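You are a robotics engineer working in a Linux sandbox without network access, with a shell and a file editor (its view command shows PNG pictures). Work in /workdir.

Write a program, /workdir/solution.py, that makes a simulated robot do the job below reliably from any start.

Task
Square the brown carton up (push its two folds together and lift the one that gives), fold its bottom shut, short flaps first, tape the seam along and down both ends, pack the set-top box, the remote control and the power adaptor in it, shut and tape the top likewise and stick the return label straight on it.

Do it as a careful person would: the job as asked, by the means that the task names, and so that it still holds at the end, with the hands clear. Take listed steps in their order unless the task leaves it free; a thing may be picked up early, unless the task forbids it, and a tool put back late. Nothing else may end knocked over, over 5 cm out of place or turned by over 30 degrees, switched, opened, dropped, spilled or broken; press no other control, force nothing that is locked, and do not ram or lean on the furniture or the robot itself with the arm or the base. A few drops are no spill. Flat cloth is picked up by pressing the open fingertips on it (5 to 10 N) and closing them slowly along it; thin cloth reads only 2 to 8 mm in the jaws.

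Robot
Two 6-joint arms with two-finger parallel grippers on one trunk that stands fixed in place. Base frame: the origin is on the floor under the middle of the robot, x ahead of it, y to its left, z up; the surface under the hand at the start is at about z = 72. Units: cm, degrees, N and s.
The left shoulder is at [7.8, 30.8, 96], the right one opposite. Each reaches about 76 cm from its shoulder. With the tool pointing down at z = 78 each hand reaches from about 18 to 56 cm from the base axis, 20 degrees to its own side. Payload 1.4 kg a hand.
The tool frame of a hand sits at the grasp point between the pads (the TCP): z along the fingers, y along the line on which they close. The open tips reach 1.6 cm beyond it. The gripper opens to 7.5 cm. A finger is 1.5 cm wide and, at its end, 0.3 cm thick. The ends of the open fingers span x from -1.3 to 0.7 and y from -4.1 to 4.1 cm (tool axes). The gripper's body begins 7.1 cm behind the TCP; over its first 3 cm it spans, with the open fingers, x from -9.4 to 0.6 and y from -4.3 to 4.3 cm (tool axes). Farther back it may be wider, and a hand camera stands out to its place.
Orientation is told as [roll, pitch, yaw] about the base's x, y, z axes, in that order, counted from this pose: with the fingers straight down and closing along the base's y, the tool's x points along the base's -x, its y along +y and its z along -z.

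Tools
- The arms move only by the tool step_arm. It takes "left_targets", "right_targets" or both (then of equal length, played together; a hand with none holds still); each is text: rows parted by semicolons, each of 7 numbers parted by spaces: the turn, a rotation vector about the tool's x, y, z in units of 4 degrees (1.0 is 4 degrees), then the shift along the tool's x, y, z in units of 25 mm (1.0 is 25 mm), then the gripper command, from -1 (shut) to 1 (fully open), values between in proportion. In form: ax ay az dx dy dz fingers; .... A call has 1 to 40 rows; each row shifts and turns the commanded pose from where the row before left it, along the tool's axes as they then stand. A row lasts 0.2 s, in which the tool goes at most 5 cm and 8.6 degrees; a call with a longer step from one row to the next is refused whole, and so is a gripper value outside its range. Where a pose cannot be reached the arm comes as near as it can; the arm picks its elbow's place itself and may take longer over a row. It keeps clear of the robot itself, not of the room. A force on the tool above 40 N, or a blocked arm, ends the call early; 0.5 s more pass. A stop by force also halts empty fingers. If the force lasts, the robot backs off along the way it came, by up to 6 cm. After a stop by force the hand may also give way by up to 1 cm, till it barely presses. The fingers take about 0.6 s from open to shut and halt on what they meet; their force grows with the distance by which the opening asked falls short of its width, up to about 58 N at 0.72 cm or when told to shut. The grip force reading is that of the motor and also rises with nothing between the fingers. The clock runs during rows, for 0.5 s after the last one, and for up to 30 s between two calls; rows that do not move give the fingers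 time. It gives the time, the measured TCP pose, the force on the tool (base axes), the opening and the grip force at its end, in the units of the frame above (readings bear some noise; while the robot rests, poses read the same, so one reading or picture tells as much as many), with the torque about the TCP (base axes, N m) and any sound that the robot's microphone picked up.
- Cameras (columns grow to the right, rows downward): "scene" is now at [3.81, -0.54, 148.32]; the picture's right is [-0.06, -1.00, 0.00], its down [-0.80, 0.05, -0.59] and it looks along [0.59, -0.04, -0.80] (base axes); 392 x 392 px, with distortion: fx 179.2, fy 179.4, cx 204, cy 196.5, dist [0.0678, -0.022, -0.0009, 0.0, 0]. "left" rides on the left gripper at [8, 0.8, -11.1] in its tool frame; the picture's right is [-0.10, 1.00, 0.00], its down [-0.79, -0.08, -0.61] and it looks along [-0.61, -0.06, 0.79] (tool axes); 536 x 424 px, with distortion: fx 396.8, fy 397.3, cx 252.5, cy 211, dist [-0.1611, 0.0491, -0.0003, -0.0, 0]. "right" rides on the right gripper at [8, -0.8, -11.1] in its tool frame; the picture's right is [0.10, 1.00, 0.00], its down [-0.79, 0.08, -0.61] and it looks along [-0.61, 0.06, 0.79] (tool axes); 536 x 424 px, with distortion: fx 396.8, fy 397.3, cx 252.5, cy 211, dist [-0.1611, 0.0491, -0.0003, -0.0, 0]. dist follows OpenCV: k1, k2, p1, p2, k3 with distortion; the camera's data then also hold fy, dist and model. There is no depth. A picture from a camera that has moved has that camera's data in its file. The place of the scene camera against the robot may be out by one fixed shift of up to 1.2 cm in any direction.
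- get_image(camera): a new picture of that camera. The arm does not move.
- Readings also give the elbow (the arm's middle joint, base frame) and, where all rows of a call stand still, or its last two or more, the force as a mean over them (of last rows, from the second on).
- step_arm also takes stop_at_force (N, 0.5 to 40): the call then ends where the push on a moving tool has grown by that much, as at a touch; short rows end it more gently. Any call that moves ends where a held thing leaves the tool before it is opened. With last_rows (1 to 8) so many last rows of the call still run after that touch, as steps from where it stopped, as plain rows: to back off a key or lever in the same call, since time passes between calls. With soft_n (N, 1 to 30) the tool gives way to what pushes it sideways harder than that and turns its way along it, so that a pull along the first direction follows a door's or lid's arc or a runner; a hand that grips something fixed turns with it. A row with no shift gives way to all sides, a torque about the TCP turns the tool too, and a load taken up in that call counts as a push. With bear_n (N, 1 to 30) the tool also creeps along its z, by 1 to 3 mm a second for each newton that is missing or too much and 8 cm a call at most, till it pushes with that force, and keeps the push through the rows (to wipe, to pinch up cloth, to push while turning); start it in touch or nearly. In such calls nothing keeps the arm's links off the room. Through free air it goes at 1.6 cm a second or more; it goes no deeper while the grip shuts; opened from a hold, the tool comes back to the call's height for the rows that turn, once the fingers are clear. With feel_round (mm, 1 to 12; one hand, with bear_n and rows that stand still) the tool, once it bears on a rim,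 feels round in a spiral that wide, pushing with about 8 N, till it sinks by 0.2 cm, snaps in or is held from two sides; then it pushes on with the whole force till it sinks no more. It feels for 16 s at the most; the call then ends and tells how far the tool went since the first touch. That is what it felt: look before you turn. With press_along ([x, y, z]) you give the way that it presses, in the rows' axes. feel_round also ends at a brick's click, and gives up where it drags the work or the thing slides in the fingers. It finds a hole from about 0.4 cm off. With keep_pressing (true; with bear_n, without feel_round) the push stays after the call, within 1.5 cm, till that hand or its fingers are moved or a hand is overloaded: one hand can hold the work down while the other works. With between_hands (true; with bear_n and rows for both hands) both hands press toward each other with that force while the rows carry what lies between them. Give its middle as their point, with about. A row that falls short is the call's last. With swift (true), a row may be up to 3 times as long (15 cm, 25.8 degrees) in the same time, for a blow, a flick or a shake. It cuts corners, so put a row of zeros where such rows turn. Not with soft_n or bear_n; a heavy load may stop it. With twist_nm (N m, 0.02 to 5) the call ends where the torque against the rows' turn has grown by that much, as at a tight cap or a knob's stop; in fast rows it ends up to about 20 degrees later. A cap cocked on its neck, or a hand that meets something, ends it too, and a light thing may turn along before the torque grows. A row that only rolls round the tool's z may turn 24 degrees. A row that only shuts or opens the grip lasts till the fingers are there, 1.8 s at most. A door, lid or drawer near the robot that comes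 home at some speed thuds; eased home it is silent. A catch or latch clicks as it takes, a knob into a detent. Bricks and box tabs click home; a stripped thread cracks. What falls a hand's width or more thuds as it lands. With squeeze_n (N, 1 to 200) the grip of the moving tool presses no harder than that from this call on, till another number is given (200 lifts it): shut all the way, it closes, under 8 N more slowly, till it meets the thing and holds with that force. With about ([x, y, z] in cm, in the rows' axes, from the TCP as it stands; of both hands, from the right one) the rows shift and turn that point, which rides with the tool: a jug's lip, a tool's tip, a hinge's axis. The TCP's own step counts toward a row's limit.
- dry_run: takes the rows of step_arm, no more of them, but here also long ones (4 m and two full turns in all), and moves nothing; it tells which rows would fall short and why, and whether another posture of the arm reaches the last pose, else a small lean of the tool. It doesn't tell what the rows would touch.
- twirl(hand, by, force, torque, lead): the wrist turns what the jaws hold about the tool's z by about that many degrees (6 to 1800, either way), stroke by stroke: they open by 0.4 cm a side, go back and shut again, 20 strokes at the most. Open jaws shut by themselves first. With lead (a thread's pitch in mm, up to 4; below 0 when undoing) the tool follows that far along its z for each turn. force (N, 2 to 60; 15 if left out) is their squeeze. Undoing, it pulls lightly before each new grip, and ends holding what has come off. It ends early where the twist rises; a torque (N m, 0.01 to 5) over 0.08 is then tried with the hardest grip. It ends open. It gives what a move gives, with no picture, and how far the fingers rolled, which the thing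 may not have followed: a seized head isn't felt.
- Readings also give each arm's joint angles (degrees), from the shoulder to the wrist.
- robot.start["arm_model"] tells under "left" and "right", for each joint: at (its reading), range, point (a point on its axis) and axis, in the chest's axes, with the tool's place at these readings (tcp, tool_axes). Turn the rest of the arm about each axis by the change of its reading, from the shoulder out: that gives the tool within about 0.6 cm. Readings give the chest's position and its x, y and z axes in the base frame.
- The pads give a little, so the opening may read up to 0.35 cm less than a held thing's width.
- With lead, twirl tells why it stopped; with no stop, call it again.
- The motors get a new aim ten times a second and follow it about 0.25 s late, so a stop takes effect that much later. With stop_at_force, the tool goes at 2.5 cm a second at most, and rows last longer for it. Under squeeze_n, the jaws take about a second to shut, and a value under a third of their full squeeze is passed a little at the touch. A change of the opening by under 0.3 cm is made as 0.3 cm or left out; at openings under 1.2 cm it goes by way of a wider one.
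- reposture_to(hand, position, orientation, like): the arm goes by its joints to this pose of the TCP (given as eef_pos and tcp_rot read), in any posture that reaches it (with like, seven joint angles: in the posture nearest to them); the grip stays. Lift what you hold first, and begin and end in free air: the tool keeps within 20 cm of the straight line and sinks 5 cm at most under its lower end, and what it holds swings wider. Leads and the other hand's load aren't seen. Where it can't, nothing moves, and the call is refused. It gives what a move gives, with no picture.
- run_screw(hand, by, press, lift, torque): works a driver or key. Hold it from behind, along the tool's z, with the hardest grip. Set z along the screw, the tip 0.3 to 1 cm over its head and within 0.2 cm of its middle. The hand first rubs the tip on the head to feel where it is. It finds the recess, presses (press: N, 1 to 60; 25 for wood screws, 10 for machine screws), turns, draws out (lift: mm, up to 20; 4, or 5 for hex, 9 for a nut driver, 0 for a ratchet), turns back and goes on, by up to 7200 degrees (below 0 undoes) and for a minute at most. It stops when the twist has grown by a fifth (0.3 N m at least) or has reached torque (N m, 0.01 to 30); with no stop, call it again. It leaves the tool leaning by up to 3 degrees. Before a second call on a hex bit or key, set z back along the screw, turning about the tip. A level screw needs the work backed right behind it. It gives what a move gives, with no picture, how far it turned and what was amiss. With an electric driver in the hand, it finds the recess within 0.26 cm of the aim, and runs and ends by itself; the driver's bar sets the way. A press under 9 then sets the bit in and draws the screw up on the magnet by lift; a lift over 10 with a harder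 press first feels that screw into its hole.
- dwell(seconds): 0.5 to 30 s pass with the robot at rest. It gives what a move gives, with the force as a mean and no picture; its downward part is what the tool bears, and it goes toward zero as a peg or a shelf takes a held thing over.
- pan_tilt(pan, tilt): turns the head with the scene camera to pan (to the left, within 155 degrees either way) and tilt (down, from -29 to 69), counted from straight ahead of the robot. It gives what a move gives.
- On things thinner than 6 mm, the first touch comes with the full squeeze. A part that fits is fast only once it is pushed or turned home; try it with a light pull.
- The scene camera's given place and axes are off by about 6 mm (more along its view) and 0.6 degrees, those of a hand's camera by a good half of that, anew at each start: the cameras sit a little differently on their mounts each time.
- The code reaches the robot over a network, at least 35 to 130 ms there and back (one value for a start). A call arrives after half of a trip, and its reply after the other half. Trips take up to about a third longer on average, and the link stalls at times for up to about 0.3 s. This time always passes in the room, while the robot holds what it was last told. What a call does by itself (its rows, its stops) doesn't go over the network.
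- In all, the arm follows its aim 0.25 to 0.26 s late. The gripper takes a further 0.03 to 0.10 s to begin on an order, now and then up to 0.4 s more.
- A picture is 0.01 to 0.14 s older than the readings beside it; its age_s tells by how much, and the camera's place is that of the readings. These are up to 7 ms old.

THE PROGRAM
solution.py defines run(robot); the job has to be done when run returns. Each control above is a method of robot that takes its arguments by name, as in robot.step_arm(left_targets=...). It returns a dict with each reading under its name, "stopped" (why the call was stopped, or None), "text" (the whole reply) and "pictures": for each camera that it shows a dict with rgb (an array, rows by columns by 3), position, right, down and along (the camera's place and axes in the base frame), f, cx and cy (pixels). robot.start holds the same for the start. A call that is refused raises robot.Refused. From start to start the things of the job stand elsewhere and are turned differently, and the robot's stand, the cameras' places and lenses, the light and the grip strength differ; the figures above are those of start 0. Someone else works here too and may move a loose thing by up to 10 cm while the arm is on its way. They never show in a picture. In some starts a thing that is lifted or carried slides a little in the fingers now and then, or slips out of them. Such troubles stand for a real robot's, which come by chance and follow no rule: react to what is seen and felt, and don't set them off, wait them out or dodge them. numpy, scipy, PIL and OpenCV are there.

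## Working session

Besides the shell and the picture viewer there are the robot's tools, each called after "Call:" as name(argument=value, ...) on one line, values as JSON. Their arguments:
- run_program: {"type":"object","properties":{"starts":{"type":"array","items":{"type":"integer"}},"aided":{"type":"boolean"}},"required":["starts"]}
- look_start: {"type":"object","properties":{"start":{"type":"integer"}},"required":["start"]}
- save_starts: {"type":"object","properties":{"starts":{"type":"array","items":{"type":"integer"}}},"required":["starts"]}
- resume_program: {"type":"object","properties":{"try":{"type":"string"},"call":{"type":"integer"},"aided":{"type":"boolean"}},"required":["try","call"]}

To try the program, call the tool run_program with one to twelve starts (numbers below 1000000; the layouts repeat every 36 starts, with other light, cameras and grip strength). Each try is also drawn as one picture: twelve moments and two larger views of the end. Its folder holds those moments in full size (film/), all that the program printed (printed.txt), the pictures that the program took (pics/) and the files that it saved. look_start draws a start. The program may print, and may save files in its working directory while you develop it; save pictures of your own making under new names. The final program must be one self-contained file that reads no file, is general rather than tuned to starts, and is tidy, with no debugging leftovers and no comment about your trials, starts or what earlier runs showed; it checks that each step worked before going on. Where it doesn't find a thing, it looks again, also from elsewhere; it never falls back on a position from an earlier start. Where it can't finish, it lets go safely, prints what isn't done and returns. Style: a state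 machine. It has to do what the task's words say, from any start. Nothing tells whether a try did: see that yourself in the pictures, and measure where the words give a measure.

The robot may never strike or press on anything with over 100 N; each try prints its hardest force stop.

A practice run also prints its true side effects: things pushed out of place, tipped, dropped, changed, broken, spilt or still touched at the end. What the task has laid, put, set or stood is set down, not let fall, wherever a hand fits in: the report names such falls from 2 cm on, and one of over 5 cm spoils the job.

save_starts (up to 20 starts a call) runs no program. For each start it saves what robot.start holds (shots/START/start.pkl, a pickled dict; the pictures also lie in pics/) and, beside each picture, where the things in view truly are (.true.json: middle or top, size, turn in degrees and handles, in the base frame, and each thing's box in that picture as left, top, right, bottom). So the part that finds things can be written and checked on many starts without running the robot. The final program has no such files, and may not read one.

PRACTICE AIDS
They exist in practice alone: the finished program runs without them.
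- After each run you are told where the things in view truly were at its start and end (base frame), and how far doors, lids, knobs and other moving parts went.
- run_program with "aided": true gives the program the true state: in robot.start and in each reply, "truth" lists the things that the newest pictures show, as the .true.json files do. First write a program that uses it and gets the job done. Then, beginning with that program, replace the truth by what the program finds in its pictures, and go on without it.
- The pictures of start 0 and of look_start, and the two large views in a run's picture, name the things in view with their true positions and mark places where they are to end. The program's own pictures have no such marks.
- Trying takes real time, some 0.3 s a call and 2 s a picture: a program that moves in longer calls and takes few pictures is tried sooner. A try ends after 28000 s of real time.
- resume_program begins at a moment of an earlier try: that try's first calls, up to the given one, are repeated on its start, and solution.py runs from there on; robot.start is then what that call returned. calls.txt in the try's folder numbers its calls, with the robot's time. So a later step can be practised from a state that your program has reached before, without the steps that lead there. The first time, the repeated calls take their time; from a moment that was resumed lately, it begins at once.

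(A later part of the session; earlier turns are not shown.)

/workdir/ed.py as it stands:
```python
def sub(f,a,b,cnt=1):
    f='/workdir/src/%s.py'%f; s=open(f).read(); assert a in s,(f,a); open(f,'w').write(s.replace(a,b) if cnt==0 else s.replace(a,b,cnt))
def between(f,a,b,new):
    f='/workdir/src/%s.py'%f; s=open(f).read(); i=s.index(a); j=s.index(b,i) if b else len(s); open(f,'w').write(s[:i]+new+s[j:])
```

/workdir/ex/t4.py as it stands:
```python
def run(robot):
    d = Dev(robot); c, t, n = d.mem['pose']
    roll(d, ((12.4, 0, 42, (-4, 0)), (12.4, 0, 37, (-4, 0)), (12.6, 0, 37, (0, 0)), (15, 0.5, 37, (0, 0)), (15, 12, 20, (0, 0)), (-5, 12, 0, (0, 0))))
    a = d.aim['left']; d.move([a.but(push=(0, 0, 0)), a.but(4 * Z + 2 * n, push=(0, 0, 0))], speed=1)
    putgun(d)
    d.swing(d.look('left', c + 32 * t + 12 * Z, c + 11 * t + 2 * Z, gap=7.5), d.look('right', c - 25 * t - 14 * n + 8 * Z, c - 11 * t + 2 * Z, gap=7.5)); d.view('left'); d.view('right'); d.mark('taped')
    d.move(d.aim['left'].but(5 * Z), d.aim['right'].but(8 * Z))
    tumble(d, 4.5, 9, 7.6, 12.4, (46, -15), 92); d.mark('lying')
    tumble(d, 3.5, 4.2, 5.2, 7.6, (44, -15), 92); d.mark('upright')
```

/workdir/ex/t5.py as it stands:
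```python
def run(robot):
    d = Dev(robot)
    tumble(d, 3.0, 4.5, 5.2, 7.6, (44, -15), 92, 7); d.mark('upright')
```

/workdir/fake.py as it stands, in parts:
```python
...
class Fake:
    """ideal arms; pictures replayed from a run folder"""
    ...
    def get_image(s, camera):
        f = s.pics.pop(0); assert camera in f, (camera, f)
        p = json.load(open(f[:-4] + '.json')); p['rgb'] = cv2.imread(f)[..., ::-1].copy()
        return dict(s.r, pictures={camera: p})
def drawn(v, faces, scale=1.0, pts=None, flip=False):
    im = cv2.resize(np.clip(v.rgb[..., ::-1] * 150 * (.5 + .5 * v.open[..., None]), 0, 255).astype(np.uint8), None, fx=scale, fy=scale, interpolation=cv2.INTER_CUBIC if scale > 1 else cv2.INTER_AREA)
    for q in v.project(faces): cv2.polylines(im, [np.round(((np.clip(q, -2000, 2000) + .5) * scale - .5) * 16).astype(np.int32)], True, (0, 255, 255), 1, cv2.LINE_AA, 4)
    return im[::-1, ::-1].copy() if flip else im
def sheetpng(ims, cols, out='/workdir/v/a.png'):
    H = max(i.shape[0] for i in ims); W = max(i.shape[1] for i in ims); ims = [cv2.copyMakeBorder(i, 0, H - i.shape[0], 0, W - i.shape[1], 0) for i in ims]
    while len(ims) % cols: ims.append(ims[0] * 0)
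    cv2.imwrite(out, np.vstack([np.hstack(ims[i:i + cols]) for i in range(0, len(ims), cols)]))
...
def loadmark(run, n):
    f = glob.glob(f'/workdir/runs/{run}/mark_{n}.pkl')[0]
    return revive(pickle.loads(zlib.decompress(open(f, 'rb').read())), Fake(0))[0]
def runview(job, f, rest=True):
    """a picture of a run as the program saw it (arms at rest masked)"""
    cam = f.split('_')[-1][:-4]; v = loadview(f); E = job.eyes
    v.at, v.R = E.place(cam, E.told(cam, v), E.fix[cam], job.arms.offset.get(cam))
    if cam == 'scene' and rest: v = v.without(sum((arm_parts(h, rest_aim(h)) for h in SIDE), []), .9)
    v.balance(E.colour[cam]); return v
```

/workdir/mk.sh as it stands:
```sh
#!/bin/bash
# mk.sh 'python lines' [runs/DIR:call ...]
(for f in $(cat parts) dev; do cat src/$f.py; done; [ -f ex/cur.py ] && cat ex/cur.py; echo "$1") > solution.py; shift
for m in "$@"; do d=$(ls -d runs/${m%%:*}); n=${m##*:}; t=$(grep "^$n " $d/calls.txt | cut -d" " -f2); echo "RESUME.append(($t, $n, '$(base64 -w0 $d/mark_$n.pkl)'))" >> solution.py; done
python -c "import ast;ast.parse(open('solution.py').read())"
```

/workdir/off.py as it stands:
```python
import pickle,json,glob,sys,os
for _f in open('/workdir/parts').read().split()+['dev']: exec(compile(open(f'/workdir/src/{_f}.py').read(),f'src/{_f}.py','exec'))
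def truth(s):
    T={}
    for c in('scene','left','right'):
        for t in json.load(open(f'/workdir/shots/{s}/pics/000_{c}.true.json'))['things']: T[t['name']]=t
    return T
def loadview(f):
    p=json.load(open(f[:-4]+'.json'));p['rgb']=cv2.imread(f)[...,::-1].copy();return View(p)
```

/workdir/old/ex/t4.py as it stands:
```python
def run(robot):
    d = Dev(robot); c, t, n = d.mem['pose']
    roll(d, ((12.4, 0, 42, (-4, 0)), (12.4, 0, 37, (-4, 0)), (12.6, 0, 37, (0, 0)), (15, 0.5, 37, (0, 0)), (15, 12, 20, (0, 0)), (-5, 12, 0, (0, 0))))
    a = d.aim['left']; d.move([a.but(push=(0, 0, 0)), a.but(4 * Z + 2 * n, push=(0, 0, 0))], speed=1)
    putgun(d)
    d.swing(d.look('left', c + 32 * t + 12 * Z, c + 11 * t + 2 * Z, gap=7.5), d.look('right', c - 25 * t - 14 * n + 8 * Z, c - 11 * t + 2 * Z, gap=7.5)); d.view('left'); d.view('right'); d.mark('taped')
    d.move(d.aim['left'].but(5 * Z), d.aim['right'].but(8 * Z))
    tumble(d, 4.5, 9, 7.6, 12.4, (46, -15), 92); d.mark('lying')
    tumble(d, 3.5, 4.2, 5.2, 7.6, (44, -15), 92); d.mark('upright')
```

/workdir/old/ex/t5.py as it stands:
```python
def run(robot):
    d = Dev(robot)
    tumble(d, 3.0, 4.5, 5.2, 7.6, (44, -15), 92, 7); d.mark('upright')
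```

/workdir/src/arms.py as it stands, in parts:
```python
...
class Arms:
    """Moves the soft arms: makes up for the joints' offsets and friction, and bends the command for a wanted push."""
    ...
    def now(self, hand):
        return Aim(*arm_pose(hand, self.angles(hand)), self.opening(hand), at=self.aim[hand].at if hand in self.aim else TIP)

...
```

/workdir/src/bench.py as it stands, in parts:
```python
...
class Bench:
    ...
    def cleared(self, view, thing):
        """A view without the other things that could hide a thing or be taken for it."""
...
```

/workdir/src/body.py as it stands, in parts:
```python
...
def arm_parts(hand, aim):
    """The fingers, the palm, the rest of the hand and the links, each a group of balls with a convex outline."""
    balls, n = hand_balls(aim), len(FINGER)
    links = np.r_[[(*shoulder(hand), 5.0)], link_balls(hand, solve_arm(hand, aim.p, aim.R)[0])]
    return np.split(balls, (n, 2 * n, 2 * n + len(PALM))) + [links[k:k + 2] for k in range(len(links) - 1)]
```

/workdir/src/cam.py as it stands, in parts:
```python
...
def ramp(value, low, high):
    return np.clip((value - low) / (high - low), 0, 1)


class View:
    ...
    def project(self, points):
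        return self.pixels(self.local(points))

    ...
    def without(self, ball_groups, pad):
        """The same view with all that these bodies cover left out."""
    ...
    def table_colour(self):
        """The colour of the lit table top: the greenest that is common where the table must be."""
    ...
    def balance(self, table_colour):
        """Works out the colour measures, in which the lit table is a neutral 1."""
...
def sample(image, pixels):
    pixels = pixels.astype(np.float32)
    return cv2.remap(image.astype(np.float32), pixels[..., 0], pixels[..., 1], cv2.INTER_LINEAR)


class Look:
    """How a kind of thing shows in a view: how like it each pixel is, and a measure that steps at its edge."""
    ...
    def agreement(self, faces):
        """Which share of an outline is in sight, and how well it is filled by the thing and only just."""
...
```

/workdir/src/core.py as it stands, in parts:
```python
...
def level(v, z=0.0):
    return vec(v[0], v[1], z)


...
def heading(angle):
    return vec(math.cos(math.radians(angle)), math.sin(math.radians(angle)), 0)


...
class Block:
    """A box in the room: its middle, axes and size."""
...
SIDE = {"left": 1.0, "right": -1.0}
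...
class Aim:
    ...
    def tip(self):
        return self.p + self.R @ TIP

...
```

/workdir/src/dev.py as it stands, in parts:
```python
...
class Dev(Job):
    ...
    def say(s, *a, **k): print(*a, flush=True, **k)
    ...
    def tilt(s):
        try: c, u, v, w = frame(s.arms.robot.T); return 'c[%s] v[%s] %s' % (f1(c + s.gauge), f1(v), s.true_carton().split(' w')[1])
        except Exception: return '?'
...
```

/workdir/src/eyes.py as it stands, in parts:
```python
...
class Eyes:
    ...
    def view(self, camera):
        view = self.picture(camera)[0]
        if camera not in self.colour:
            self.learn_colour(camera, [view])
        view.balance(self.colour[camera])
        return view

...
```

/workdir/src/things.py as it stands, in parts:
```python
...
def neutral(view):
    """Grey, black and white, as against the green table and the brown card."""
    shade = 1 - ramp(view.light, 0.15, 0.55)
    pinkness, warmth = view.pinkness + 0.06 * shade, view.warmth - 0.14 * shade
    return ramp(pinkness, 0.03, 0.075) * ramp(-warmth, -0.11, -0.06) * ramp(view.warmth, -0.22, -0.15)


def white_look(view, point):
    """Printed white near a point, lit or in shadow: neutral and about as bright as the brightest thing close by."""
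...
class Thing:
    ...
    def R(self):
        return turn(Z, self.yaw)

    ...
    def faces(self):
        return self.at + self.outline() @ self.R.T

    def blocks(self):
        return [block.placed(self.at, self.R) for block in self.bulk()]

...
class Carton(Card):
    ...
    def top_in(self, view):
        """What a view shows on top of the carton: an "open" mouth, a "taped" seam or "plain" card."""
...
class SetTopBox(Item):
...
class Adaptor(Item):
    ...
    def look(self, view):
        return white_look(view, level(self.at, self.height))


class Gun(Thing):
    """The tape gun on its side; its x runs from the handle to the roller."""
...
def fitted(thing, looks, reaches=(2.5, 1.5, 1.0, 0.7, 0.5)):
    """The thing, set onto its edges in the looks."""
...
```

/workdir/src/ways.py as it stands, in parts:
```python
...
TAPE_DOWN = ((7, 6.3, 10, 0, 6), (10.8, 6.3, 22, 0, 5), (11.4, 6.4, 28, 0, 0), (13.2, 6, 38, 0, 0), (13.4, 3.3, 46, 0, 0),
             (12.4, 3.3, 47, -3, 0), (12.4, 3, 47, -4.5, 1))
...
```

```bash
cd /workdir && cat > t_ad.py <<'E'
from fake import *
class A2(Adaptor):
    def outline(s): return Block((s.floor+s.size[2]/2)*Z, s.size-(.2,.2,0)).faces()
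    def look(s,v): return Look(v, neutral(v)*ramp(v.light,*LIM), v.pinkness+K*np.log(v.light+.1))
LIM=(.3,.45);K=0.0
# scene pictures at the starts
import sys
E={0:[],1:[]}
for s in range(36):
    T=truth(s)
    if 'power adaptor' not in T or 'set-top box' not in T: continue
    v=loadview(f'shots/{s}/pics/000_scene.png'); F=Fake(s); A=Arms(F)
    v=v.without(sum((arm_parts(h,A.now(h)) for h in SIDE),[]),1.2); v.balance(v.table_colour())
    t=T['power adaptor']; c=level(t['centre'])-.85*heading(t['yaw'])
    g=SetTopBox(T['set-top box']['centre'],T['set-top box']['yaw']); l=g.look(v); g2=fitted(g,[l])
    if l.agreement(g2.faces())[0]<.9: continue
    for k,C in enumerate((Adaptor,A2)):
        a=C(c+g2.at-g.at,t['yaw']); l=a.look(v); f=fitted(a,[l]); ag=l.agreement(f.faces())
        if ag[0]>.9: E[k].append((*(f.at-a.at)[:2],f.yaw-a.yaw,ag[1]))
for k in E: e=np.array(E[k]); print(len(e),e.mean(0),e.std(0),e[:,3].min())
ims=[]
for run,mark,f in (('101_start4',374,'414_left'),('101_start1',481,'523_left'),('101_start4',374,'409_scene'),('101_start1',481,'516_scene')):
    j=loadmark(run,mark); v=runview(j,f'runs/{run}/pics/{f}.png'); t=j.items[2]; t.__class__=A2
    vc=j.cleared(v,t); l=t.look(vc); ft=fitted(t,[l]); print(ft.at,ft.yaw,l.agreement(ft.faces()))
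    a,b=drawn(vc,ft.faces(),.8 if 'left' in f else 3), cv2.resize(cv2.cvtColor((l.likeness*255).astype(np.uint8),cv2.COLOR_GRAY2BGR),None,fx=.8 if 'left' in f else 3,fy=.8 if 'left' in f else 3)
    if 'scene' in f:
        p=(v.project(ft.faces()).mean((0,1))*3).astype(int); a,b=[x[p[1]-150:p[1]+150,p[0]-200:p[0]+200] for x in (a,b)]
    ims+=[a,b]
sheetpng(ims,4)
E
python t_ad.py
```

```text
26 [ 0.07  0.05 -0.42  0.74] [0.2  0.2  1.03 0.03] 0.6742801342140847
26 [0.86 0.06 0.33 0.67] [0.53 0.2  1.83 0.05] 0.5830542345792805
[45.41  8.    0.  ] 119.76035668361125 (np.float64(0.9999104985232257), 0.96018551188752)
[46.33  6.45  0.  ] 16.259638732173187 (np.float64(0.9999115513886432), 0.8454614215312795)
[46.35  7.78  0.  ] 118.76065648361053 (np.float64(0.995), 0.7036440794576394)
[46.15  6.7   0.  ] 16.27617515284192 (np.float64(0.9928571428571429), 0.7280096796144826)
```

View /workdir/v/a.png

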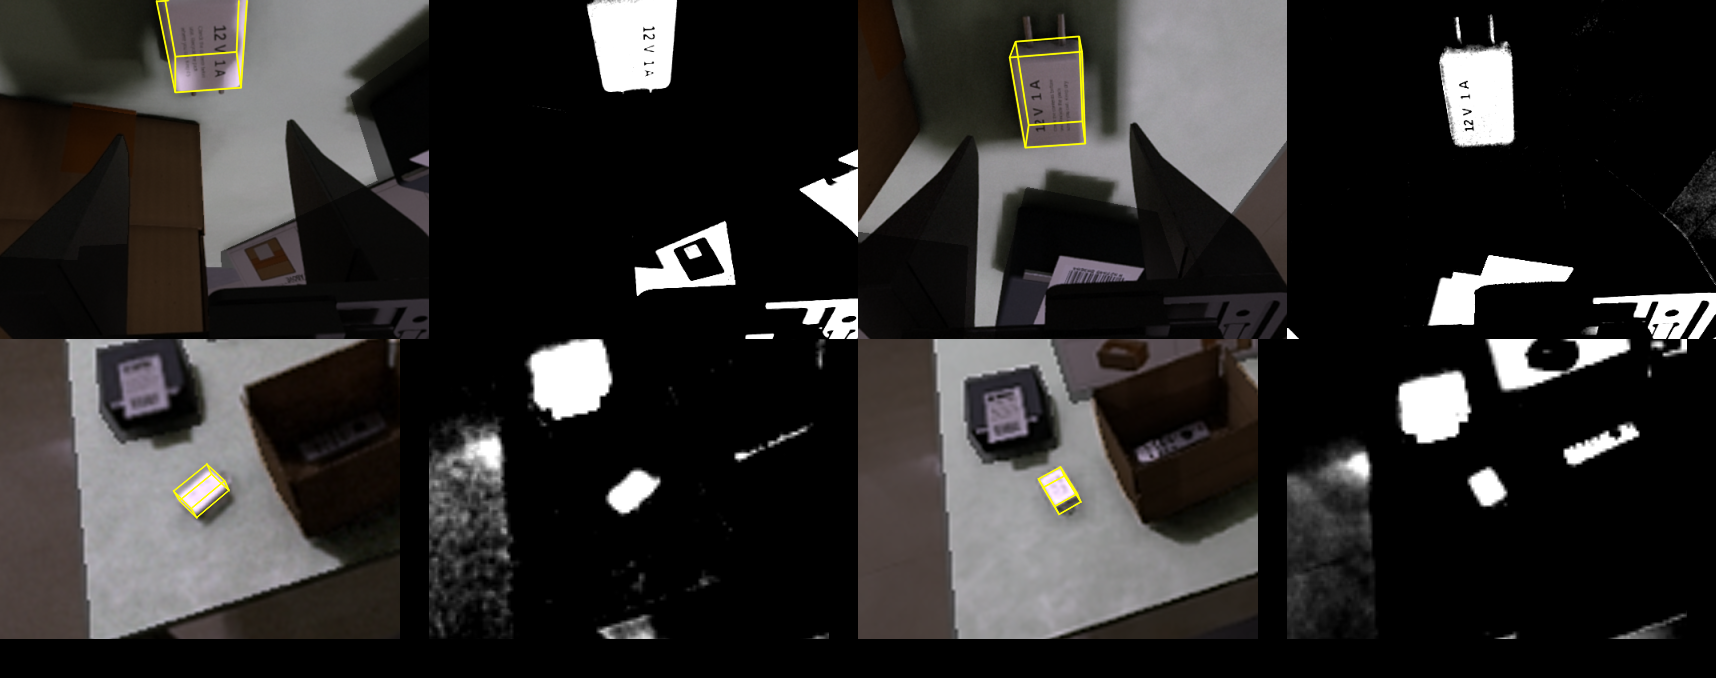

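```bash
cd /workdir && python - <<'E'
s=open('t_ad.py').read()
s=s.replace("    def outline(s): return Block((s.floor+s.size[2]/2)*Z, s.size-(.2,.2,0)).faces()\n","").replace("K=0.0","K=float(sys.argv[1]);LIM=tuple(map(float,sys.argv[2:4]))")
open('t_ad.py','w').write(s)
E
python t_ad.py 0 .3 .45; python t_ad.py .33 .3 .45;  python t_ad.py .15 .35 .5
```

```text
26 [ 0.07  0.05 -0.42  0.74] [0.2  0.2  1.03 0.03] 0.6742801342140847
28 [-0.04  0.01  0.04  0.83] [0.19 0.19 0.98 0.03] 0.7749117479687633
[45.35  8.1   0.  ] 120.34684939024895 (np.float64(0.9999147339699863), 0.9215053309267416)
[46.23  6.41  0.  ] 16.432735945260838 (np.float64(0.9999055623760507), 0.8909478630389553)
[45.27  7.4   0.  ] 121.21010897535211 (np.float64(0.9933774834437086), 0.8882056511371565)
[46.    6.65  0.  ] 16.059268199485746 (np.float64(0.9915254237288136), 0.8561101865309836)
26 [ 0.07  0.05 -0.42  0.74] [0.2  0.2  1.03 0.03] 0.6742801342140847
26 [ 0.04  0.04 -0.35  0.84] [0.2  0.19 1.11 0.03] 0.7539827101519785
[45.34  8.13  0.  ] 120.63893463206139 (np.float64(0.9999145299145299), 0.9219471027569516)
[46.29  6.42  0.  ] 16.053241933897098 (np.float64(0.9999050873196659), 0.8842395746614214)
[45.34  7.38  0.  ] 121.29164815243958 (np.float64(0.9935064935064936), 0.8802088766243787)
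[46.06  6.67  0.  ] 16.99832694575875 (np.float64(0.9918032786885246), 0.841390663829647)
26 [ 0.07  0.05 -0.42  0.74] [0.2  0.2  1.03 0.03] 0.6742801342140847
26 [ 0.02  0.03 -0.26  0.84] [0.2  0.2  1.05 0.03] 0.7539827101519785
[45.34  8.12  0.  ] 120.57333040784809 (np.float64(0.9999146174863388), 0.9140849461153602)
[46.31  6.43  0.  ] 16.00549916156106 (np.float64(0.9999049068086725), 0.8828880429709057)
[45.31  7.4   0.  ] 121.12114288378727 (np.float64(0.9935064935064936), 0.8845368361230617)
[46.04  6.67  0.  ] 16.660521263114575 (np.float64(0.991869918699187), 0.8348451182362641)
```

```bash
cd /workdir && cat > /tmp/e.py <<'E'
from ed import *
sub('things',"        return white_look(view, level(self.at, self.height))\n\n\nclass Gun","        return Look(view, neutral(view) * ramp(view.light, 0.3, 0.45), view.pinkness)\n\n\nclass Gun")
E
python - < /tmp/e.py; cat > /tmp/t.py <<'E'
from fake import *
ims=[]
for run,mark,f in (('101_start1',245,'270_scene'),('101_start1',300,'327_scene'),('101_start1',370,'402_scene'),('101_start4',247,None)):
    j=loadmark(run,mark); 
    if f is None: f=[x for x in sorted(glob.glob(f'runs/{run}/pics/*scene.png')) if int(x.split('/')[-1][:3])>265][0].split('/')[-1][:-4]
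    v=runview(j,f'runs/{run}/pics/{f}.png'); c=j.carton; print(f,c.at,c.yaw,c.flaps,c.top_in(v))
    block=c.blocks()[0]
    px=v.project(block.centre + np.array([[(x, y, block.size[2] / 2) for x in range(-8, 9, 2)] for y in (-1, 0, 1, -5, -4, 4, 5)]) @ block.R.T)
    print(np.median(sample(v.warmth,px),1), block.centre[2]+block.size[2]/2)
    a=drawn(v,c.faces()[:0],5)
    for p in px.reshape(-1,2): cv2.circle(a,tuple(((p+.5)*5).astype(int)),1,(0,255,0),-1)
    p=(v.project(c.centre)*5).astype(int); ims.append(a[p[1]-200:p[1]+200,p[0]-200:p[0]+200])
sheetpng(ims,4)
E
python - < /tmp/t.py
```

```text
270_scene [ 42.38 -15.63   0.  ] 131.74182696158792 [87. 87. 53. 53.] plain
[0.3  0.4  0.43 0.22 0.26 0.32 0.26] 93.98352127796502
327_scene [ 42.95 -15.97   0.  ] 132.36429887857457 [87. 87. 53. 53.] plain
[0.32 0.46 0.41 0.22 0.26 0.3  0.26] 93.98352127796502
402_scene [ 43.88 -16.55   0.  ] 131.6672469588009 [90. 90. 90. 90.] taped
[0.65 0.65 0.64 0.27 0.27 0.26 0.26] 89.44999999999999
277_scene [ 44.78 -14.94   0.  ] 134.74787716543125 [90. 90. 90. 90.] taped
[0.66 0.66 0.65 0.26 0.26 0.26 0.26] 89.44999999999999
```

View /workdir/v/a.png

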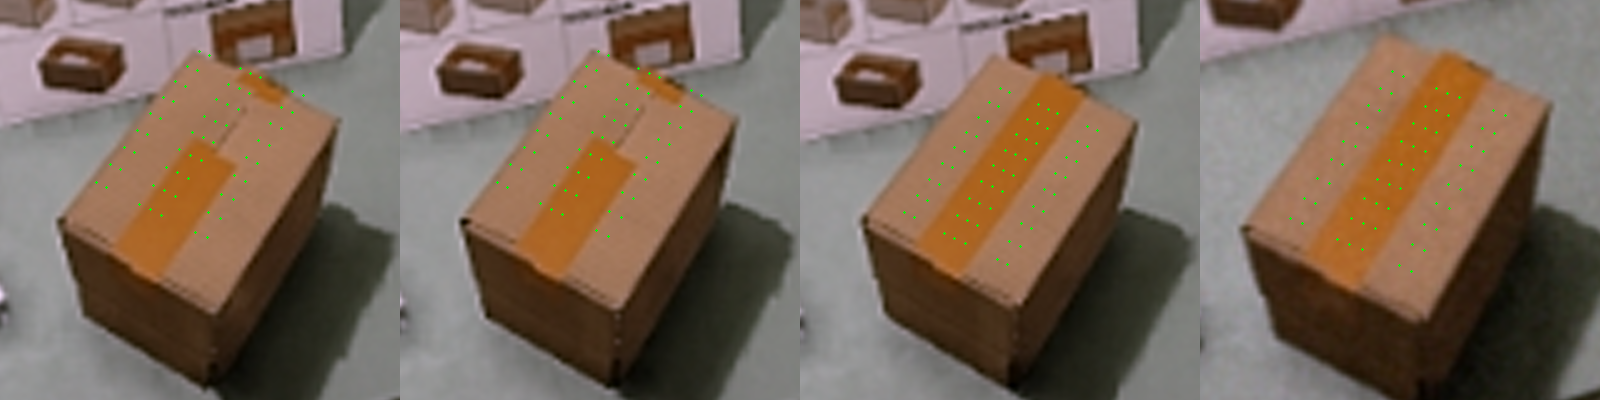

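```bash
cd /workdir && cat > ex/cur.py <<'E'
_go=Dev.go
def go(s, ways, **o):
    if s.name=='tape' and 'right' in ways and isinstance(ways['right'],list) and len(ways['right'])==len(TAPE_DOWN):
        for w in ways['right']:
            _go(s,{'right':w},**o); s.arms.robot.get_image(camera='scene'); s.arms.robot.get_image(camera='left'); s.say('   ',s.tilt())
    else:
        _go(s,ways,**o)
        if s.name=='tape' and 'right' in s.held and s.arms.now('right').tip[2]>90: s.arms.robot.get_image(camera='scene'); s.say('   ',s.tilt())
Dev.go=go
E
./mk.sh "STOP_AT=[('tape',2),'tumble']; TRACE=('tape',)" 101_start1:197
```

```text
(no output)
```

Call:
resume_program(try="101_start1", call=197, aided=true)

```text
start 1: the program ran to its end; ended at 456 s after 78 calls; force stops 0; side effects: none; picture: runs/102_start1/film.png
truly, at the start (base frame, cm): brown carton middle [41.7, -8.0, 72.2], turned -109.0 degrees; set-top box middle [28.8, 12.3, 73.4], turned -92.0 degrees; brown carton inside top [37.7, -6.6, 79.8], turned -109.0 degrees; remote control middle [38.0, 16.5, 73.0], turned -92.0 degrees; power adaptor middle [46.8, 15.2, 73.5], turned -157.0 degrees; return label middle [61.1, 12.6, 79.5], turned -91.0 degrees; brown carton back bottom flap middle [28.6, -19.3, 73.1], turned to 0.0 degrees (shut 90.0, open 0.0); brown carton back wall middle [36.8, -22.2, 73.1], turned to 178.0 degrees (shut 90.0, open 0.0); brown carton front bottom flap middle [33.5, -5.2, 72.2], turned to 0.0 degrees (shut 90.0, open 0.0); brown carton left bottom flap middle [35.0, -2.0, 72.8], turned to 0.0 degrees (shut 90.0, open 0.0); brown carton left wall middle [42.8, -4.7, 72.8], turned to 2.0 degrees (shut 90.0, open 0.0); brown carton back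 top flap middle [45.0, -25.0, 73.1], turned to 0.0 degrees (shut 90.0, open 0.0); brown carton front top flap middle [49.9, -10.8, 72.2], turned to 0.0 degrees (shut 90.0, open 0.0); brown carton left top flap middle [50.6, -7.4, 72.8], turned to 0.0 degrees (shut 90.0, open 0.0); blue tape gun middle [47.9, -42.2, 74.9], turned 13.0 degrees; label feeder middle [64.4, 12.6, 75.7], turned -91.0 degrees
truly, at the end (base frame, cm): brown carton inside top [44.0, -15.0, 88.6], turned -48.0 degrees; blue tape gun middle [40.6, -54.0, 74.9], turned 12.0 degrees; brown carton front bottom flap middle [41.2, -17.6, 89.2], turned to 90.2 degrees (shut 90.0, open 0.0); brown carton left bottom flap middle [39.2, -9.9, 88.7], turned to 91.9 degrees (shut 90.0, open 0.0); brown carton back bottom flap middle [47.3, -12.9, 89.2], turned to 90.3 degrees (shut 90.0, open 0.0)
truly, parts that move: brown carton back bottom flap turns from 90 (shut) to 0 (open) degrees: 0 at the start, 0 to 90.4 on the way, 90.3 at the end; brown carton back wall turns from 90 (shut) to 0 (open) degrees: 178 at the start, 45 to 178 on the way, 92.5 at the end; brown carton front bottom flap turns from 90 (shut) to 0 (open) degrees: 0 at the start, 0 to 90.4 on the way, 90.2 at the end; brown carton left bottom flap turns from 90 (shut) to 0 (open) degrees: 0 at the start, 0 to 151.5 on the way, 91.9 at the end; brown carton left wall turns from 90 (shut) to 0 (open) degrees: 2 at the start, 2 to 135 on the way, 87.5 at the end; brown carton back top flap turns from 90 (shut) to 0 (open) degrees: 0 at the start, -1.4 to 0.8 on the way, -1.4 at the end; brown carton front top flap turns from 90 (shut) to 0 (open) degrees: 0 at the start, 0 to 1.9 on the way, 1.5 at the end; brown carton left top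 flap turns from 90 (shut) to 0 (open) degrees: 0 at the start, 0 to 0 on the way, -0 at the end
 z80.2 d[0.3 -0.1 0.2] P[0 0 0] F[-2 3 -6] r1
217 l z95.4 d[0.0 -0.0 0.1] P[-0 -0 -0] F[1 -3 2] r0 | r z103.7 d[0.8 -0.1 0.7] P[-0 0 0] F[7 -2 -2] r1
    c[42.7 -15.4 84.4] v[-0.0 0.0 -1.0] 87/88 f92,89,53,53
220 l z89.2 d[-0.7 0.7 -0.5] P[-0 -0 -15] F[-0 1 20] r3
    c[42.7 -15.4 84.4] v[-0.0 0.0 -1.0] 87/88 f92,90,90,90
222 r z108.6 d[-1.0 1.0 -0.1] P[-1 1 0] F[0 1 -7] r2
    c[42.7 -15.4 84.4] v[-0.0 0.0 -1.0] 87/88 f92,90,90,90
#224 rip, snap; 224 r z108.6 d[-0.6 -0.8 -1.0] P[-0 0 -6] F[4 -0 1] r2
    c[42.7 -15.4 84.4] v[-0.0 0.0 -1.0] 88/88 f92,90,90,90
226 l z93.0 d[0.0 -0.1 0.3] P[0 0 0] F[4 -3 0] r1
    c[42.7 -15.4 84.4] v[-0.0 0.0 -1.0] 88/88 f92,90,90,90
230 l z89.2 d[-0.4 0.9 -0.5] P[-0 -0 -15] F[-0 3 18] r3
    c[42.7 -15.5 84.4] v[-0.0 0.0 -1.0] 88/88 f92,90,90,90
232 r z109.1 d[-0.5 -1.1 -0.9] P[-0 0 -6] F[3 0 3] r2
    c[42.4 -15.3 84.4] v[-0.0 0.0 -1.0] 88/88 f92,-,90,90
235 r z107.1 d[-1.8 -1.0 -2.4] P[-0 0 -5] F[0 0 -2] r4
    c[42.4 -15.3 84.4] v[-0.0 0.0 -1.0] 88/88 f92,-,90,90
238 r z108.9 d[-0.2 -0.7 -0.3] P[-0 0 0] F[0 -2 -5] r1
    c[42.4 -15.3 84.4] v[-0.0 0.0 -1.0] 87/88 f92,-,90,90
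241 r z108.0 d[0.1 -0.5 0.5] P[-0 0 0] F[1 1 -1] r1
    c[42.4 -15.3 84.4] v[-0.0 0.0 -1.0] 87/88 f92,-,90,90
244 r z103.9 d[-0.0 -0.7 0.5] P[-0 0 0] F[2 0 -2] r1
    c[42.4 -15.3 84.4] v[-0.0 0.0 -1.0] 87/88 f92,-,90,90
247 r z103.3 d[0.2 -2.1 0.7] P[2 -2 -0] F[-1 6 -3] r3
    c[42.4 -15.4 84.4] v[-0.0 0.0 -1.0] 87/88 f92,-,90,90
250 r z103.0 d[0.0 -2.3 0.7] P[3 -3 -1] F[-4 3 -1] r3
    c[42.4 -15.4 84.4] v[-0.0 0.0 -1.0] 88/88 f92,-,90,90
253 r z101.6 d[0.1 -2.3 0.4] P[3 -3 -1] F[-3 2 -2] r3
    c[42.4 -15.4 84.4] v[-0.0 0.0 -1.0] 88/88 f92,-,90,90
255 r z100.4 d[0.1 -2.3 0.4] P[3 -3 -1] F[-3 3 -1] r3
    c[42.4 -15.4 84.4] v[-0.0 0.0 -1.0] 88/88 f92,-,90,90
257 r z99.8 d[0.0 -2.3 0.4] P[3 -3 -1] F[-3 3 -2] r3
    c[42.4 -15.4 84.4] v[-0.0 0.0 -1.0] 88/88 f92,-,90,90
#259 snap; 259 r z101.0 d[0.2 -2.1 0.3] P[3 -3 -1] F[-2 6 -4] r3
    c[42.4 -15.4 84.4] v[-0.0 0.0 -1.0] 88/88 f92,-,90,90
261 r z112.1 d[0.2 -0.3 0.4] P[-0 0 0] F[0 2 -7] r1
    c[42.4 -15.4 84.4] v[-0.0 0.0 -1.0] 88/88 f92,-,90,90
263 l z93.7 d[-0.1 -0.0 0.0] P[-0 -0 -0] F[-11 4 -3] r0
    c[42.6 -15.6 84.4] v[-0.0 0.0 -1.0] 88/88 f92,-,90,90
267 r z75.0 d[-0.3 0.3 0.1] P[0 0 0] F[-0 0 -1] r0
270 r z73.1 d[0.3 -0.2 0.4] P[0 0 0] F[0 -1 0] r1
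272 r z79.8 d[0.0 0.2 -0.2] P[0 0 0] F[1 1 -2] r1
tape: the tape does not hold the flaps
gave up
197 tape: ?
Not done: shut and tape its bottom
```

```bash
cd /workdir && ls runs/102_start1/pics/*.png | xargs -n1 basename | tr '\n' ' '; cat crop.py | head -20; grep -n "^2[12][0-9] " runs/102_start1/calls.txt | head -20 | cut -c1-50 | tr '\n' ';'
```

```text
231_scene.png 235_scene.png 236_right.png 238_scene.png 239_right.png 249_scene.png 250_left.png 252_scene.png 255_scene.png 257_scene.png 259_scene.png 261_scene.png 265_scene.png 267_scene.png 268_left.png 270_scene.png 271_left.png 273_scene.png 274_left.png 276_scene.png 277_left.png 279_scene.png 280_left.png 282_scene.png 283_left.png 285_scene.png 286_left.png 288_scene.png 290_scene.png 292_scene.png 294_scene.png 296_scene.png 298_scene.png 308_scene.png import sys,cv2,numpy as np,glob,os,json
from off import *
# crop.py cols size x y z half files...: scene crops round a point, hand pictures whole
cols,S=int(sys.argv[1]),int(sys.argv[2]);c=vec(*map(float,sys.argv[3:6]));half=int(sys.argv[6]);ims=[]
for f in sys.argv[7:]:
    im=cv2.imread(f);b=os.path.basename(f)
    if 'scene' in b:
        u,v=loadview(f).project(c).astype(int);im=cv2.copyMakeBorder(im,half,half,half,half,0)[v:v+2*half,u:u+2*half];im=cv2.resize(im,(S,S),interpolation=cv2.INTER_CUBIC)
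    else:
        im=cv2.resize(im[::-1,::-1],(S,int(S*424/536)),interpolation=cv2.INTER_AREA);im=cv2.copyMakeBorder(im,0,S-im.shape[0],0,0,0)
    im=(255*(im/255.)**0.8).astype(np.uint8);cv2.putText(im,b[:-4],(4,14),0,0.5,(0,255,255),1);ims.append(im)
while len(ims)%cols: ims.append(ims[0]*0)
cv2.imwrite('v/a.png',np.vstack([np.hstack(ims[i:i+cols]) for i in range(0,len(ims),cols)]))
210:210 359.6 s step_arm;211:211 361.2 s step_arm;212:212 368.7 s step_arm;213:213 374.4 s step_arm;214:214 375.2 s step_arm;215:215 375.3 s get_image;216:216 375.4 s get_image;217:217 377.0 s step_arm;218:218 377.1 s get_image;219:219 377.9 s step_arm;220:220 380.1 s step_arm;221:221 380.2 s get_image;222:222 384.4 s step_arm;223:223 384.5 s get_image;224:224 390.7 s step_arm;225:225 390.8 s get_image;226:226 393.2 s step_arm;227:227 393.3 s get_image;228:228 395.2 s step_arm;229:229 396.0 s step_arm;
```

```bash
cd /workdir && P=runs/102_start1/pics; python crop.py 4 400 43 -15 95 50 $P/257_scene.png $P/259_scene.png $P/265_scene.png $P/268_left.png
```

```text
(no output)
```

View /workdir/v/a.png

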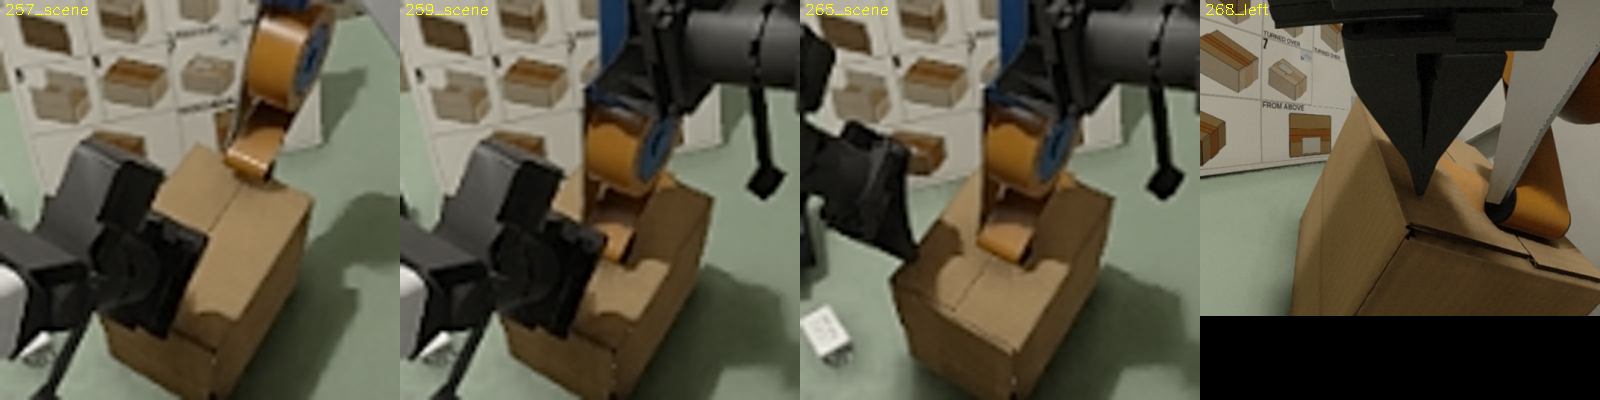

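```bash
cd /workdir && grep -l snap runs/*/printed.txt | tr '\n' ' '; echo; for f in $(grep -l snap runs/0[2-7]*/printed.txt); do echo "== $f"; grep -B1 snap $f | cut -c1-170 | head -4; done | head -70
```

```text
runs/031_start14/printed.txt runs/033_start14/printed.txt runs/034_start14/printed.txt runs/058_start14/printed.txt runs/059_start14/printed.txt runs/060_start14/printed.txt runs/070_start14/printed.txt runs/072_start14/printed.txt runs/101_start1/printed.txt runs/101_start4/printed.txt runs/102_start1/printed.txt 
== runs/031_start14/printed.txt
    c[44.5 -14.6 84.4] yaw-92 ut0 tip90 kb=90 kt=2 fb=89 ft=-1 lb=90 lw=89 rb=90 
['heard: snap']
== runs/033_start14/printed.txt
MARK wall 157
heard: snap    12.4,0: rol[11.7 -0.4 0.1] F[7.8 -4.4] c[45.4 -14.7 84.4] yaw-49 ut0 tip90 kb=90 kt=1 fb=90 ft=1 lb=90 lt=1 lw=89 rb=90 
== runs/034_start14/printed.txt
   12.4,0: rol[11.5 -0.5 0.1] F[6.3 -4.2] c[45.4 -14.8 84.4] yaw-49 ut0 tip90 kb=90 kt=0 fb=90 ft=1 lb=90 lt=1 lw=89 rb=90 
heard: snap    12.4,0: rol[11.6 -0.4 0.2] F[6.4 -4.5] c[45.4 -14.8 84.4] yaw-49 ut0 tip90 kb=90 kt=0 fb=90 ft=1 lb=90 lt=1 lw=89 rb=90 
== runs/058_start14/printed.txt
175 l z93.6 d[-0.1 0.0 -0.1] P[-0 -0 -0] F[-9 4 -2] r1
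  #176 heard: snap
== runs/059_start14/printed.txt
    rol[12.2 -1.1 0.9] c[-1.3 0.3 -0.0] gc[5.0 -1.2 0.6] h[-4.0 0.4 -2.2] F[5.0 1.6 -4.5]
  #204 heard: snap
== runs/060_start14/printed.txt
177 r z99.7 d[-0.1 -1.0 0.2] P[3 -3 -1] F[-1 6 -5] r3
  #178 heard: snap
== runs/070_start14/printed.txt
400 fold_long: T3 @45,-15,126 e[-0.1 0.1 0.2 -1.3] w89/90 f-,88,-,53
  #461 heard: rip, snap, rip, rip
--
  #469 heard: rip, rip, rip
== runs/072_start14/printed.txt
    rol[-12.4 0.5 -0.7] c[-0.3 -0.3 -0.2] gc[5.3 -2.0 0.6] h[-3.7 -0.3 -2.1] F[-10.5 4.5 -7.0]
  #463 heard: snap, rip
--
    rol[12.2 -0.4 2.3] c[-0.3 -0.3 -0.2] gc[5.0 -1.2 0.6] h[-3.9 0.4 -2.2] F[6.4 0.2 -1.0]
```

```bash
cd /workdir && cut -c1-150 runs/072_start14/printed.txt | head -42; grep -n "TAPE_UP =" -A2 runs/072_start14/*.py runs/059_start14/*.py 2>/dev/null | cut -c1-220; ls runs/072_start14 ex
```

```text
    rol[-12.8 0.5 -0.7] c[-0.3 -0.3 -0.2] gc[5.3 -1.7 0.7] h[-3.7 -0.1 -2.0] F[-8.0 4.0 -4.3]
  #461 heard: rip
    rol[-12.4 0.5 -0.7] c[-0.3 -0.3 -0.2] gc[5.3 -2.0 0.6] h[-3.7 -0.3 -2.1] F[-10.5 4.5 -7.0]
  #463 heard: snap, rip
    rol[-12.4 0.4 0.5] c[-0.3 -0.3 -0.2] gc[5.2 -2.0 0.5] h[-3.8 -0.2 -2.1] F[-2.9 -1.8 -6.8]
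    rol[-12.4 0.5 1.8] c[-0.3 -0.3 -0.2] gc[5.3 -2.0 0.5] h[-3.7 -0.3 -2.1] F[-8.9 1.9 -7.2]
  #467 heard: rip
    rol[-12.4 0.5 3.2] c[-0.3 -0.3 -0.2] gc[5.2 -1.9 0.5] h[-3.8 -0.2 -2.1] F[-5.2 -0.2 -7.7]
    rol[-12.4 0.6 4.5] c[-0.3 -0.3 -0.2] gc[5.3 -1.9 0.6] h[-3.7 -0.3 -2.0] F[-6.2 2.1 -5.9]
    rol[-11.3 0.5 6.3] c[-0.3 -0.3 -0.2] gc[5.4 -1.8 0.6] h[-3.6 -0.1 -2.0] F[-1.1 0.6 -5.5]
    rol[-10.8 0.6 6.6] c[-0.3 -0.3 -0.2] gc[5.4 -1.6 0.6] h[-3.6 -0.1 -2.1] F[-7.1 4.6 -2.9]
  #475 heard: rip
    rol[-10.3 0.6 6.3] c[-0.3 -0.3 -0.2] gc[5.3 -1.7 0.6] h[-3.8 -0.1 -2.0] F[-5.1 2.2 0.2]
    rol[-10.3 0.6 6.2] c[-0.3 -0.3 -0.2] gc[5.2 -1.6 0.6] h[-3.8 -0.0 -2.1] F[-5.7 3.4 2.5]
  #479 heard: rip, rip, rip
    rol[0.6 0.6 6.2] c[-0.3 -0.3 -0.2] gc[5.2 -1.6 0.6] h[-3.8 0.0 -2.0] F[-2.9 2.2 1.9]
  #485 heard: rip, rip
    rol[6.7 0.5 6.3] c[-0.3 -0.3 -0.2] gc[5.2 -1.7 0.5] h[-3.8 0.1 -2.1] F[-2.9 1.8 4.1]
  #487 heard: rip, rip
    rol[10.7 0.6 6.3] c[-0.3 -0.3 -0.2] gc[5.2 -1.6 0.6] h[-3.8 0.1 -2.0] F[-1.2 -1.8 1.8]
    rol[12.0 0.1 5.8] c[-0.3 -0.3 -0.2] gc[5.4 -1.5 0.5] h[-3.6 0.2 -2.1] F[-1.0 -3.6 -4.2]
    rol[13.5 -0.0 5.3] c[-0.3 -0.3 -0.2] gc[5.4 -1.4 0.6] h[-3.6 0.2 -2.0] F[-2.8 -3.7 -3.4]
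    rol[13.7 0.1 2.8] c[-0.3 -0.3 -0.2] gc[5.4 -1.5 0.6] h[-3.6 0.2 -2.0] F[-0.1 0.1 -0.3]
    rol[12.2 -0.4 2.9] c[-0.3 -0.3 -0.2] gc[5.1 -1.3 0.5] h[-3.9 0.4 -2.1] F[4.4 -1.0 -1.8]
  #497 heard: rip
    rol[12.2 -0.4 2.3] c[-0.3 -0.3 -0.2] gc[5.0 -1.2 0.6] h[-3.9 0.4 -2.2] F[6.4 0.2 -1.0]
  #499 heard: rip, snap, rip
    rol[12.2 -0.8 -0.3] c[-0.3 -0.3 -0.2] gc[5.1 -1.3 0.6] h[-3.9 0.3 -2.1] F[4.2 0.3 -0.6]
    rol[12.2 -0.8 -2.2] c[-0.3 -0.3 -0.2] gc[5.2 -1.3 0.6] h[-3.9 0.3 -2.2] F[3.7 -0.1 -0.1]
    rol[12.3 -0.1 -1.3] c[-0.3 -0.3 -0.2] gc[5.1 -1.3 0.7] h[-3.8 0.4 -2.1] F[6.1 2.2 -5.8]
    rol[12.6 0.6 -0.6] c[-0.3 -0.3 -0.2] gc[5.1 -1.2 0.6] h[-3.8 0.3 -2.2] F[8.1 3.6 -4.3]
    rol[12.9 1.2 0.0] c[-0.3 -0.3 -0.2] gc[5.1 -1.2 0.6] h[-3.9 0.4 -2.1] F[6.7 5.1 -5.1]
    rol[13.2 1.8 0.6] c[-0.3 -0.4 -0.2] gc[5.1 -1.2 0.5] h[-3.9 0.3 -2.1] F[7.3 1.2 -2.2]
    rol[14.1 0.2 -0.9] c[-0.3 -0.4 -0.2] gc[5.5 -1.5 0.5] h[-3.6 0.1 -2.0] F[-2.9 -3.8 -3.7]
    rol[16.0 0.1 -0.4] c[-0.3 -0.4 -0.2] gc[5.4 -1.5 0.6] h[-3.6 0.1 -2.1] F[-2.9 -3.6 -3.7]
  #515 right hand out of reach, approached as far as the arm can: row 9 (row 9: the arm would mee
tape: an arm was stopped
  #516 left hand out of reach, approached as far as the arm can: row 4 (row 4: the arm would meet
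  #517 heard: snap
436 tape: ?
runs/072_start14/solution.py:1358:TAPE_UP = ((-15, -0.8, -10, 0, 0), (-12.6, -0.8, -10, 1, 0), (-12.4, -0.8, -10, 4.5, 0), (-12.4, 4.8, -10, 4, 0), (-12, 6.4, -10, 1, 0))
runs/072_start14/solution.py-1359-TAPE_ON = ((-11, 6.7, -8, 0, 0), (-10.3, 6.3, -8, 0, 2), (-10, 6.3, -8, 0, 5), (1, 6.3, 0, 0, 6))
runs/072_start14/solution.py-1360-TAPE_DOWN = ((7, 6.3, 10, 0, 6), (10.8, 6.3, 22, 0, 5), (11.4, 6.4, 28, 0, 0), (13.2, 6, 38, 0, 0), (13.4, 3.3, 46, 0, 0),
--
runs/072_start14/solution.py:2100:TAPE_UP = ((-15, -0.8, -10, 0, 0), (-12.6, -0.8, -10, 1, 0), (-12.4, -0.8, -10, 4.5, 0), (-12.4, 0.6, -10, 4.5, 0), (-12.4, 2, -10, 4.5, 0), (-12.4, 3.4, -10, 4.5, 0), (-12.4, 4.8, -10, 
runs/072_start14/solution.py-2101-TAPE_DOWN = ((7, 6.3, 10, 0, 6), (10.8, 6.3, 22, 0, 5), (11.4, 6.4, 28, 0, 0), (13.2, 6, 38, 0, 0), (13.4, 3.3, 46, 0, 0),
runs/072_start14/solution.py-2102-             (12.4, 3.3, 47, -3, 0), (12.4, 3, 47, -4.5, 1), (12.4, 1, 48, -4.5, 2), (12.4, -1, 48, -4.5, 2))
ex:
c1.py
cur.py
d1.py
e1.py
e2.py
e3.py
e4.py
e5.py
e6.py
e7.py
e8.py
e9.py
g1.py
g2.py
g3.py
inspect.py
k1.py
k2.py
l1.py
label_trace.py
lib.py
sq.py
t1.py
t2.py
t3.py
t4.py
t5.py
tape_trace.py
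tumble_trace.py

runs/072_start14:
calls.txt
film
film.png
mark_436.pkl
mark_526.pkl
pics
printed.txt
solution.py
```

```bash
cd /workdir && python - <<'E'
from fake import *
j=loadmark('101_start1',197)
ims=[]
for f in ('236_right','239_right'):
    v=runview(j,f'runs/102_start1/pics/{f}.png'); g=j.gun
    im=cv2.imread(f'runs/102_start1/pics/{f}.png'); ims.append(im[::-1,::-1])
fs=sorted(glob.glob('runs/101_start1/pics/*right.png')); print([f[-13:-10] for f in fs])
ims+=[cv2.imread(f)[::-1,::-1] for f in fs if f[-13:-10] in ('050',)]
sheetpng(ims,3)
E
```

```text
['000', '027', '030', '032', '034', '037', '039', '041', '044', '055', '058', '081', '096', '119', '138', '144', '163', '191', '205', '227', '230', '280', '284', '338', '342', '357', '362', '411', '426', '446', '449', '458', '494', '497', '505']
```

View /workdir/v/a.png

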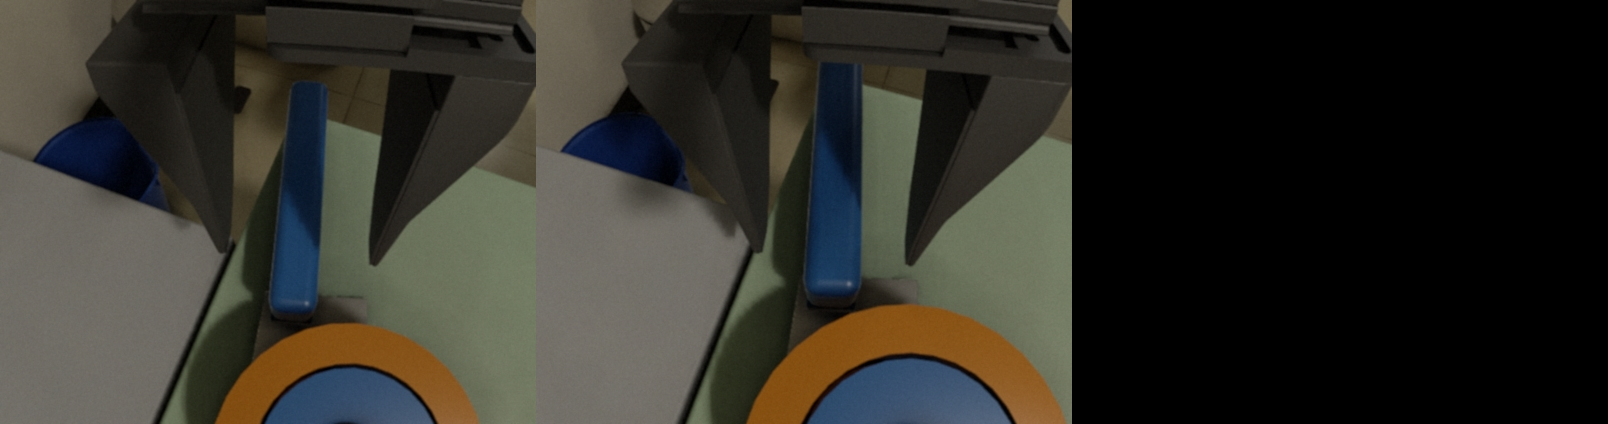

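```bash
cd /workdir && for r in 031 033 034; do echo == $r; grep -n -B5 -A1 snap runs/${r}_start14/printed.txt | cut -c1-75; done; grep -n "snap" -B6 ex/t4.py ex/t5.py | cut -c1-200 | head -30; ls runs/03[0-4]_start14/pics/*left.png | tr '\n' ' '
```

```text
== 031
24-['heard: rip']
25--12.4 rol[43.8 -27.2 89.1] e[-0.3 0.1 -0.3] r[0.6 0.6 -0.7] F[0.4 -2.7 -
26-    c[44.5 -14.6 84.4] yaw-92 ut0 tip90 kb=90 kt=1 fb=89 ft=-1 lb=90 lw=
27--11.9 rol[42.4 -27.1 87.9] e[-1.7 -0.4 -2.4] r[-0.4 4.1 -0.5] F[1.0 -3.6
28-    c[44.5 -14.6 84.4] yaw-92 ut0 tip90 kb=90 kt=2 fb=89 ft=-1 lb=90 lw=
29:['heard: snap']
30--11 rol[39.5 -27.1 85.2] e[-4.6 -1.3 -5.5] r[-2.4 10.7 -0.6] F[1.5 -1.7 
== 033
27-   12.4,4.5: rol[12.1 -0.3 4.4] F[1.4 -1.9] c[44.9 -14.7 84.4] yaw-52 ut
28-heard: rip    12.4,4.3: rol[11.9 -0.4 4.3] F[0.9 -1.9] c[44.9 -14.8 84.4
29-heard: rip    12.4,0: rol[12.0 -0.4 -0.1] F[2.3 -0.2] c[44.9 -14.8 84.4]
30-t262 L tip[45.6 -6.0 89.4] e[-0.3 0.2 -0.2] r[0.5 2.0 0.1] F[-0.3 -0.2 1
31-MARK wall 157
32:heard: snap    12.4,0: rol[11.7 -0.4 0.1] F[7.8 -4.4] c[45.4 -14.7 84.4]
33-   12.6,0: rol[12.0 -0.1 0.2] F[6.7 -2.9] c[45.4 -14.7 84.4] yaw-49 ut0 
== 034
1-   12.4,0: rol[11.5 -0.5 0.1] F[6.3 -4.2] c[45.4 -14.8 84.4] yaw-49 ut0 t
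2:heard: snap    12.4,0: rol[11.6 -0.4 0.2] F[6.4 -4.5] c[45.4 -14.8 84.4] 
3-   12.6,0: rol[12.5 -0.3 -0.1] F[-2.0 -4.9] c[45.4 -14.8 84.4] yaw-49 ut0
runs/030_start14/pics/100_left.png runs/031_start14/pics/146_left.png runs/031_start14/pics/159_left.png runs/032_start14/pics/150_left.png runs/032_start14/pics/157_left.png runs/032_start14/pics/163_left.png runs/032_start14/pics/165_left.png runs/032_start14/pics/167_left.png runs/032_start14/pics/170_left.png runs/032_start14/pics/175_left.png runs/032_start14/pics/178_left.png runs/032_start14/pics/184_left.png runs/032_start14/pics/186_left.png runs/033_start14/pics/160_left.png runs/033_start14/pics/171_left.png runs/033_start14/pics/176_left.png runs/033_start14/pics/186_left.png runs/033_start14/pics/191_left.png runs/033_start14/pics/194_left.png runs/034_start14/pics/189_left.png runs/034_start14/pics/205_left.png 
```

```bash
cd /workdir && P=runs/102_start1/pics; python crop.py 4 400 43 -15 95 50 $P/250_left.png $P/271_left.png $P/274_left.png $P/283_left.png
```

```text
(no output)
```

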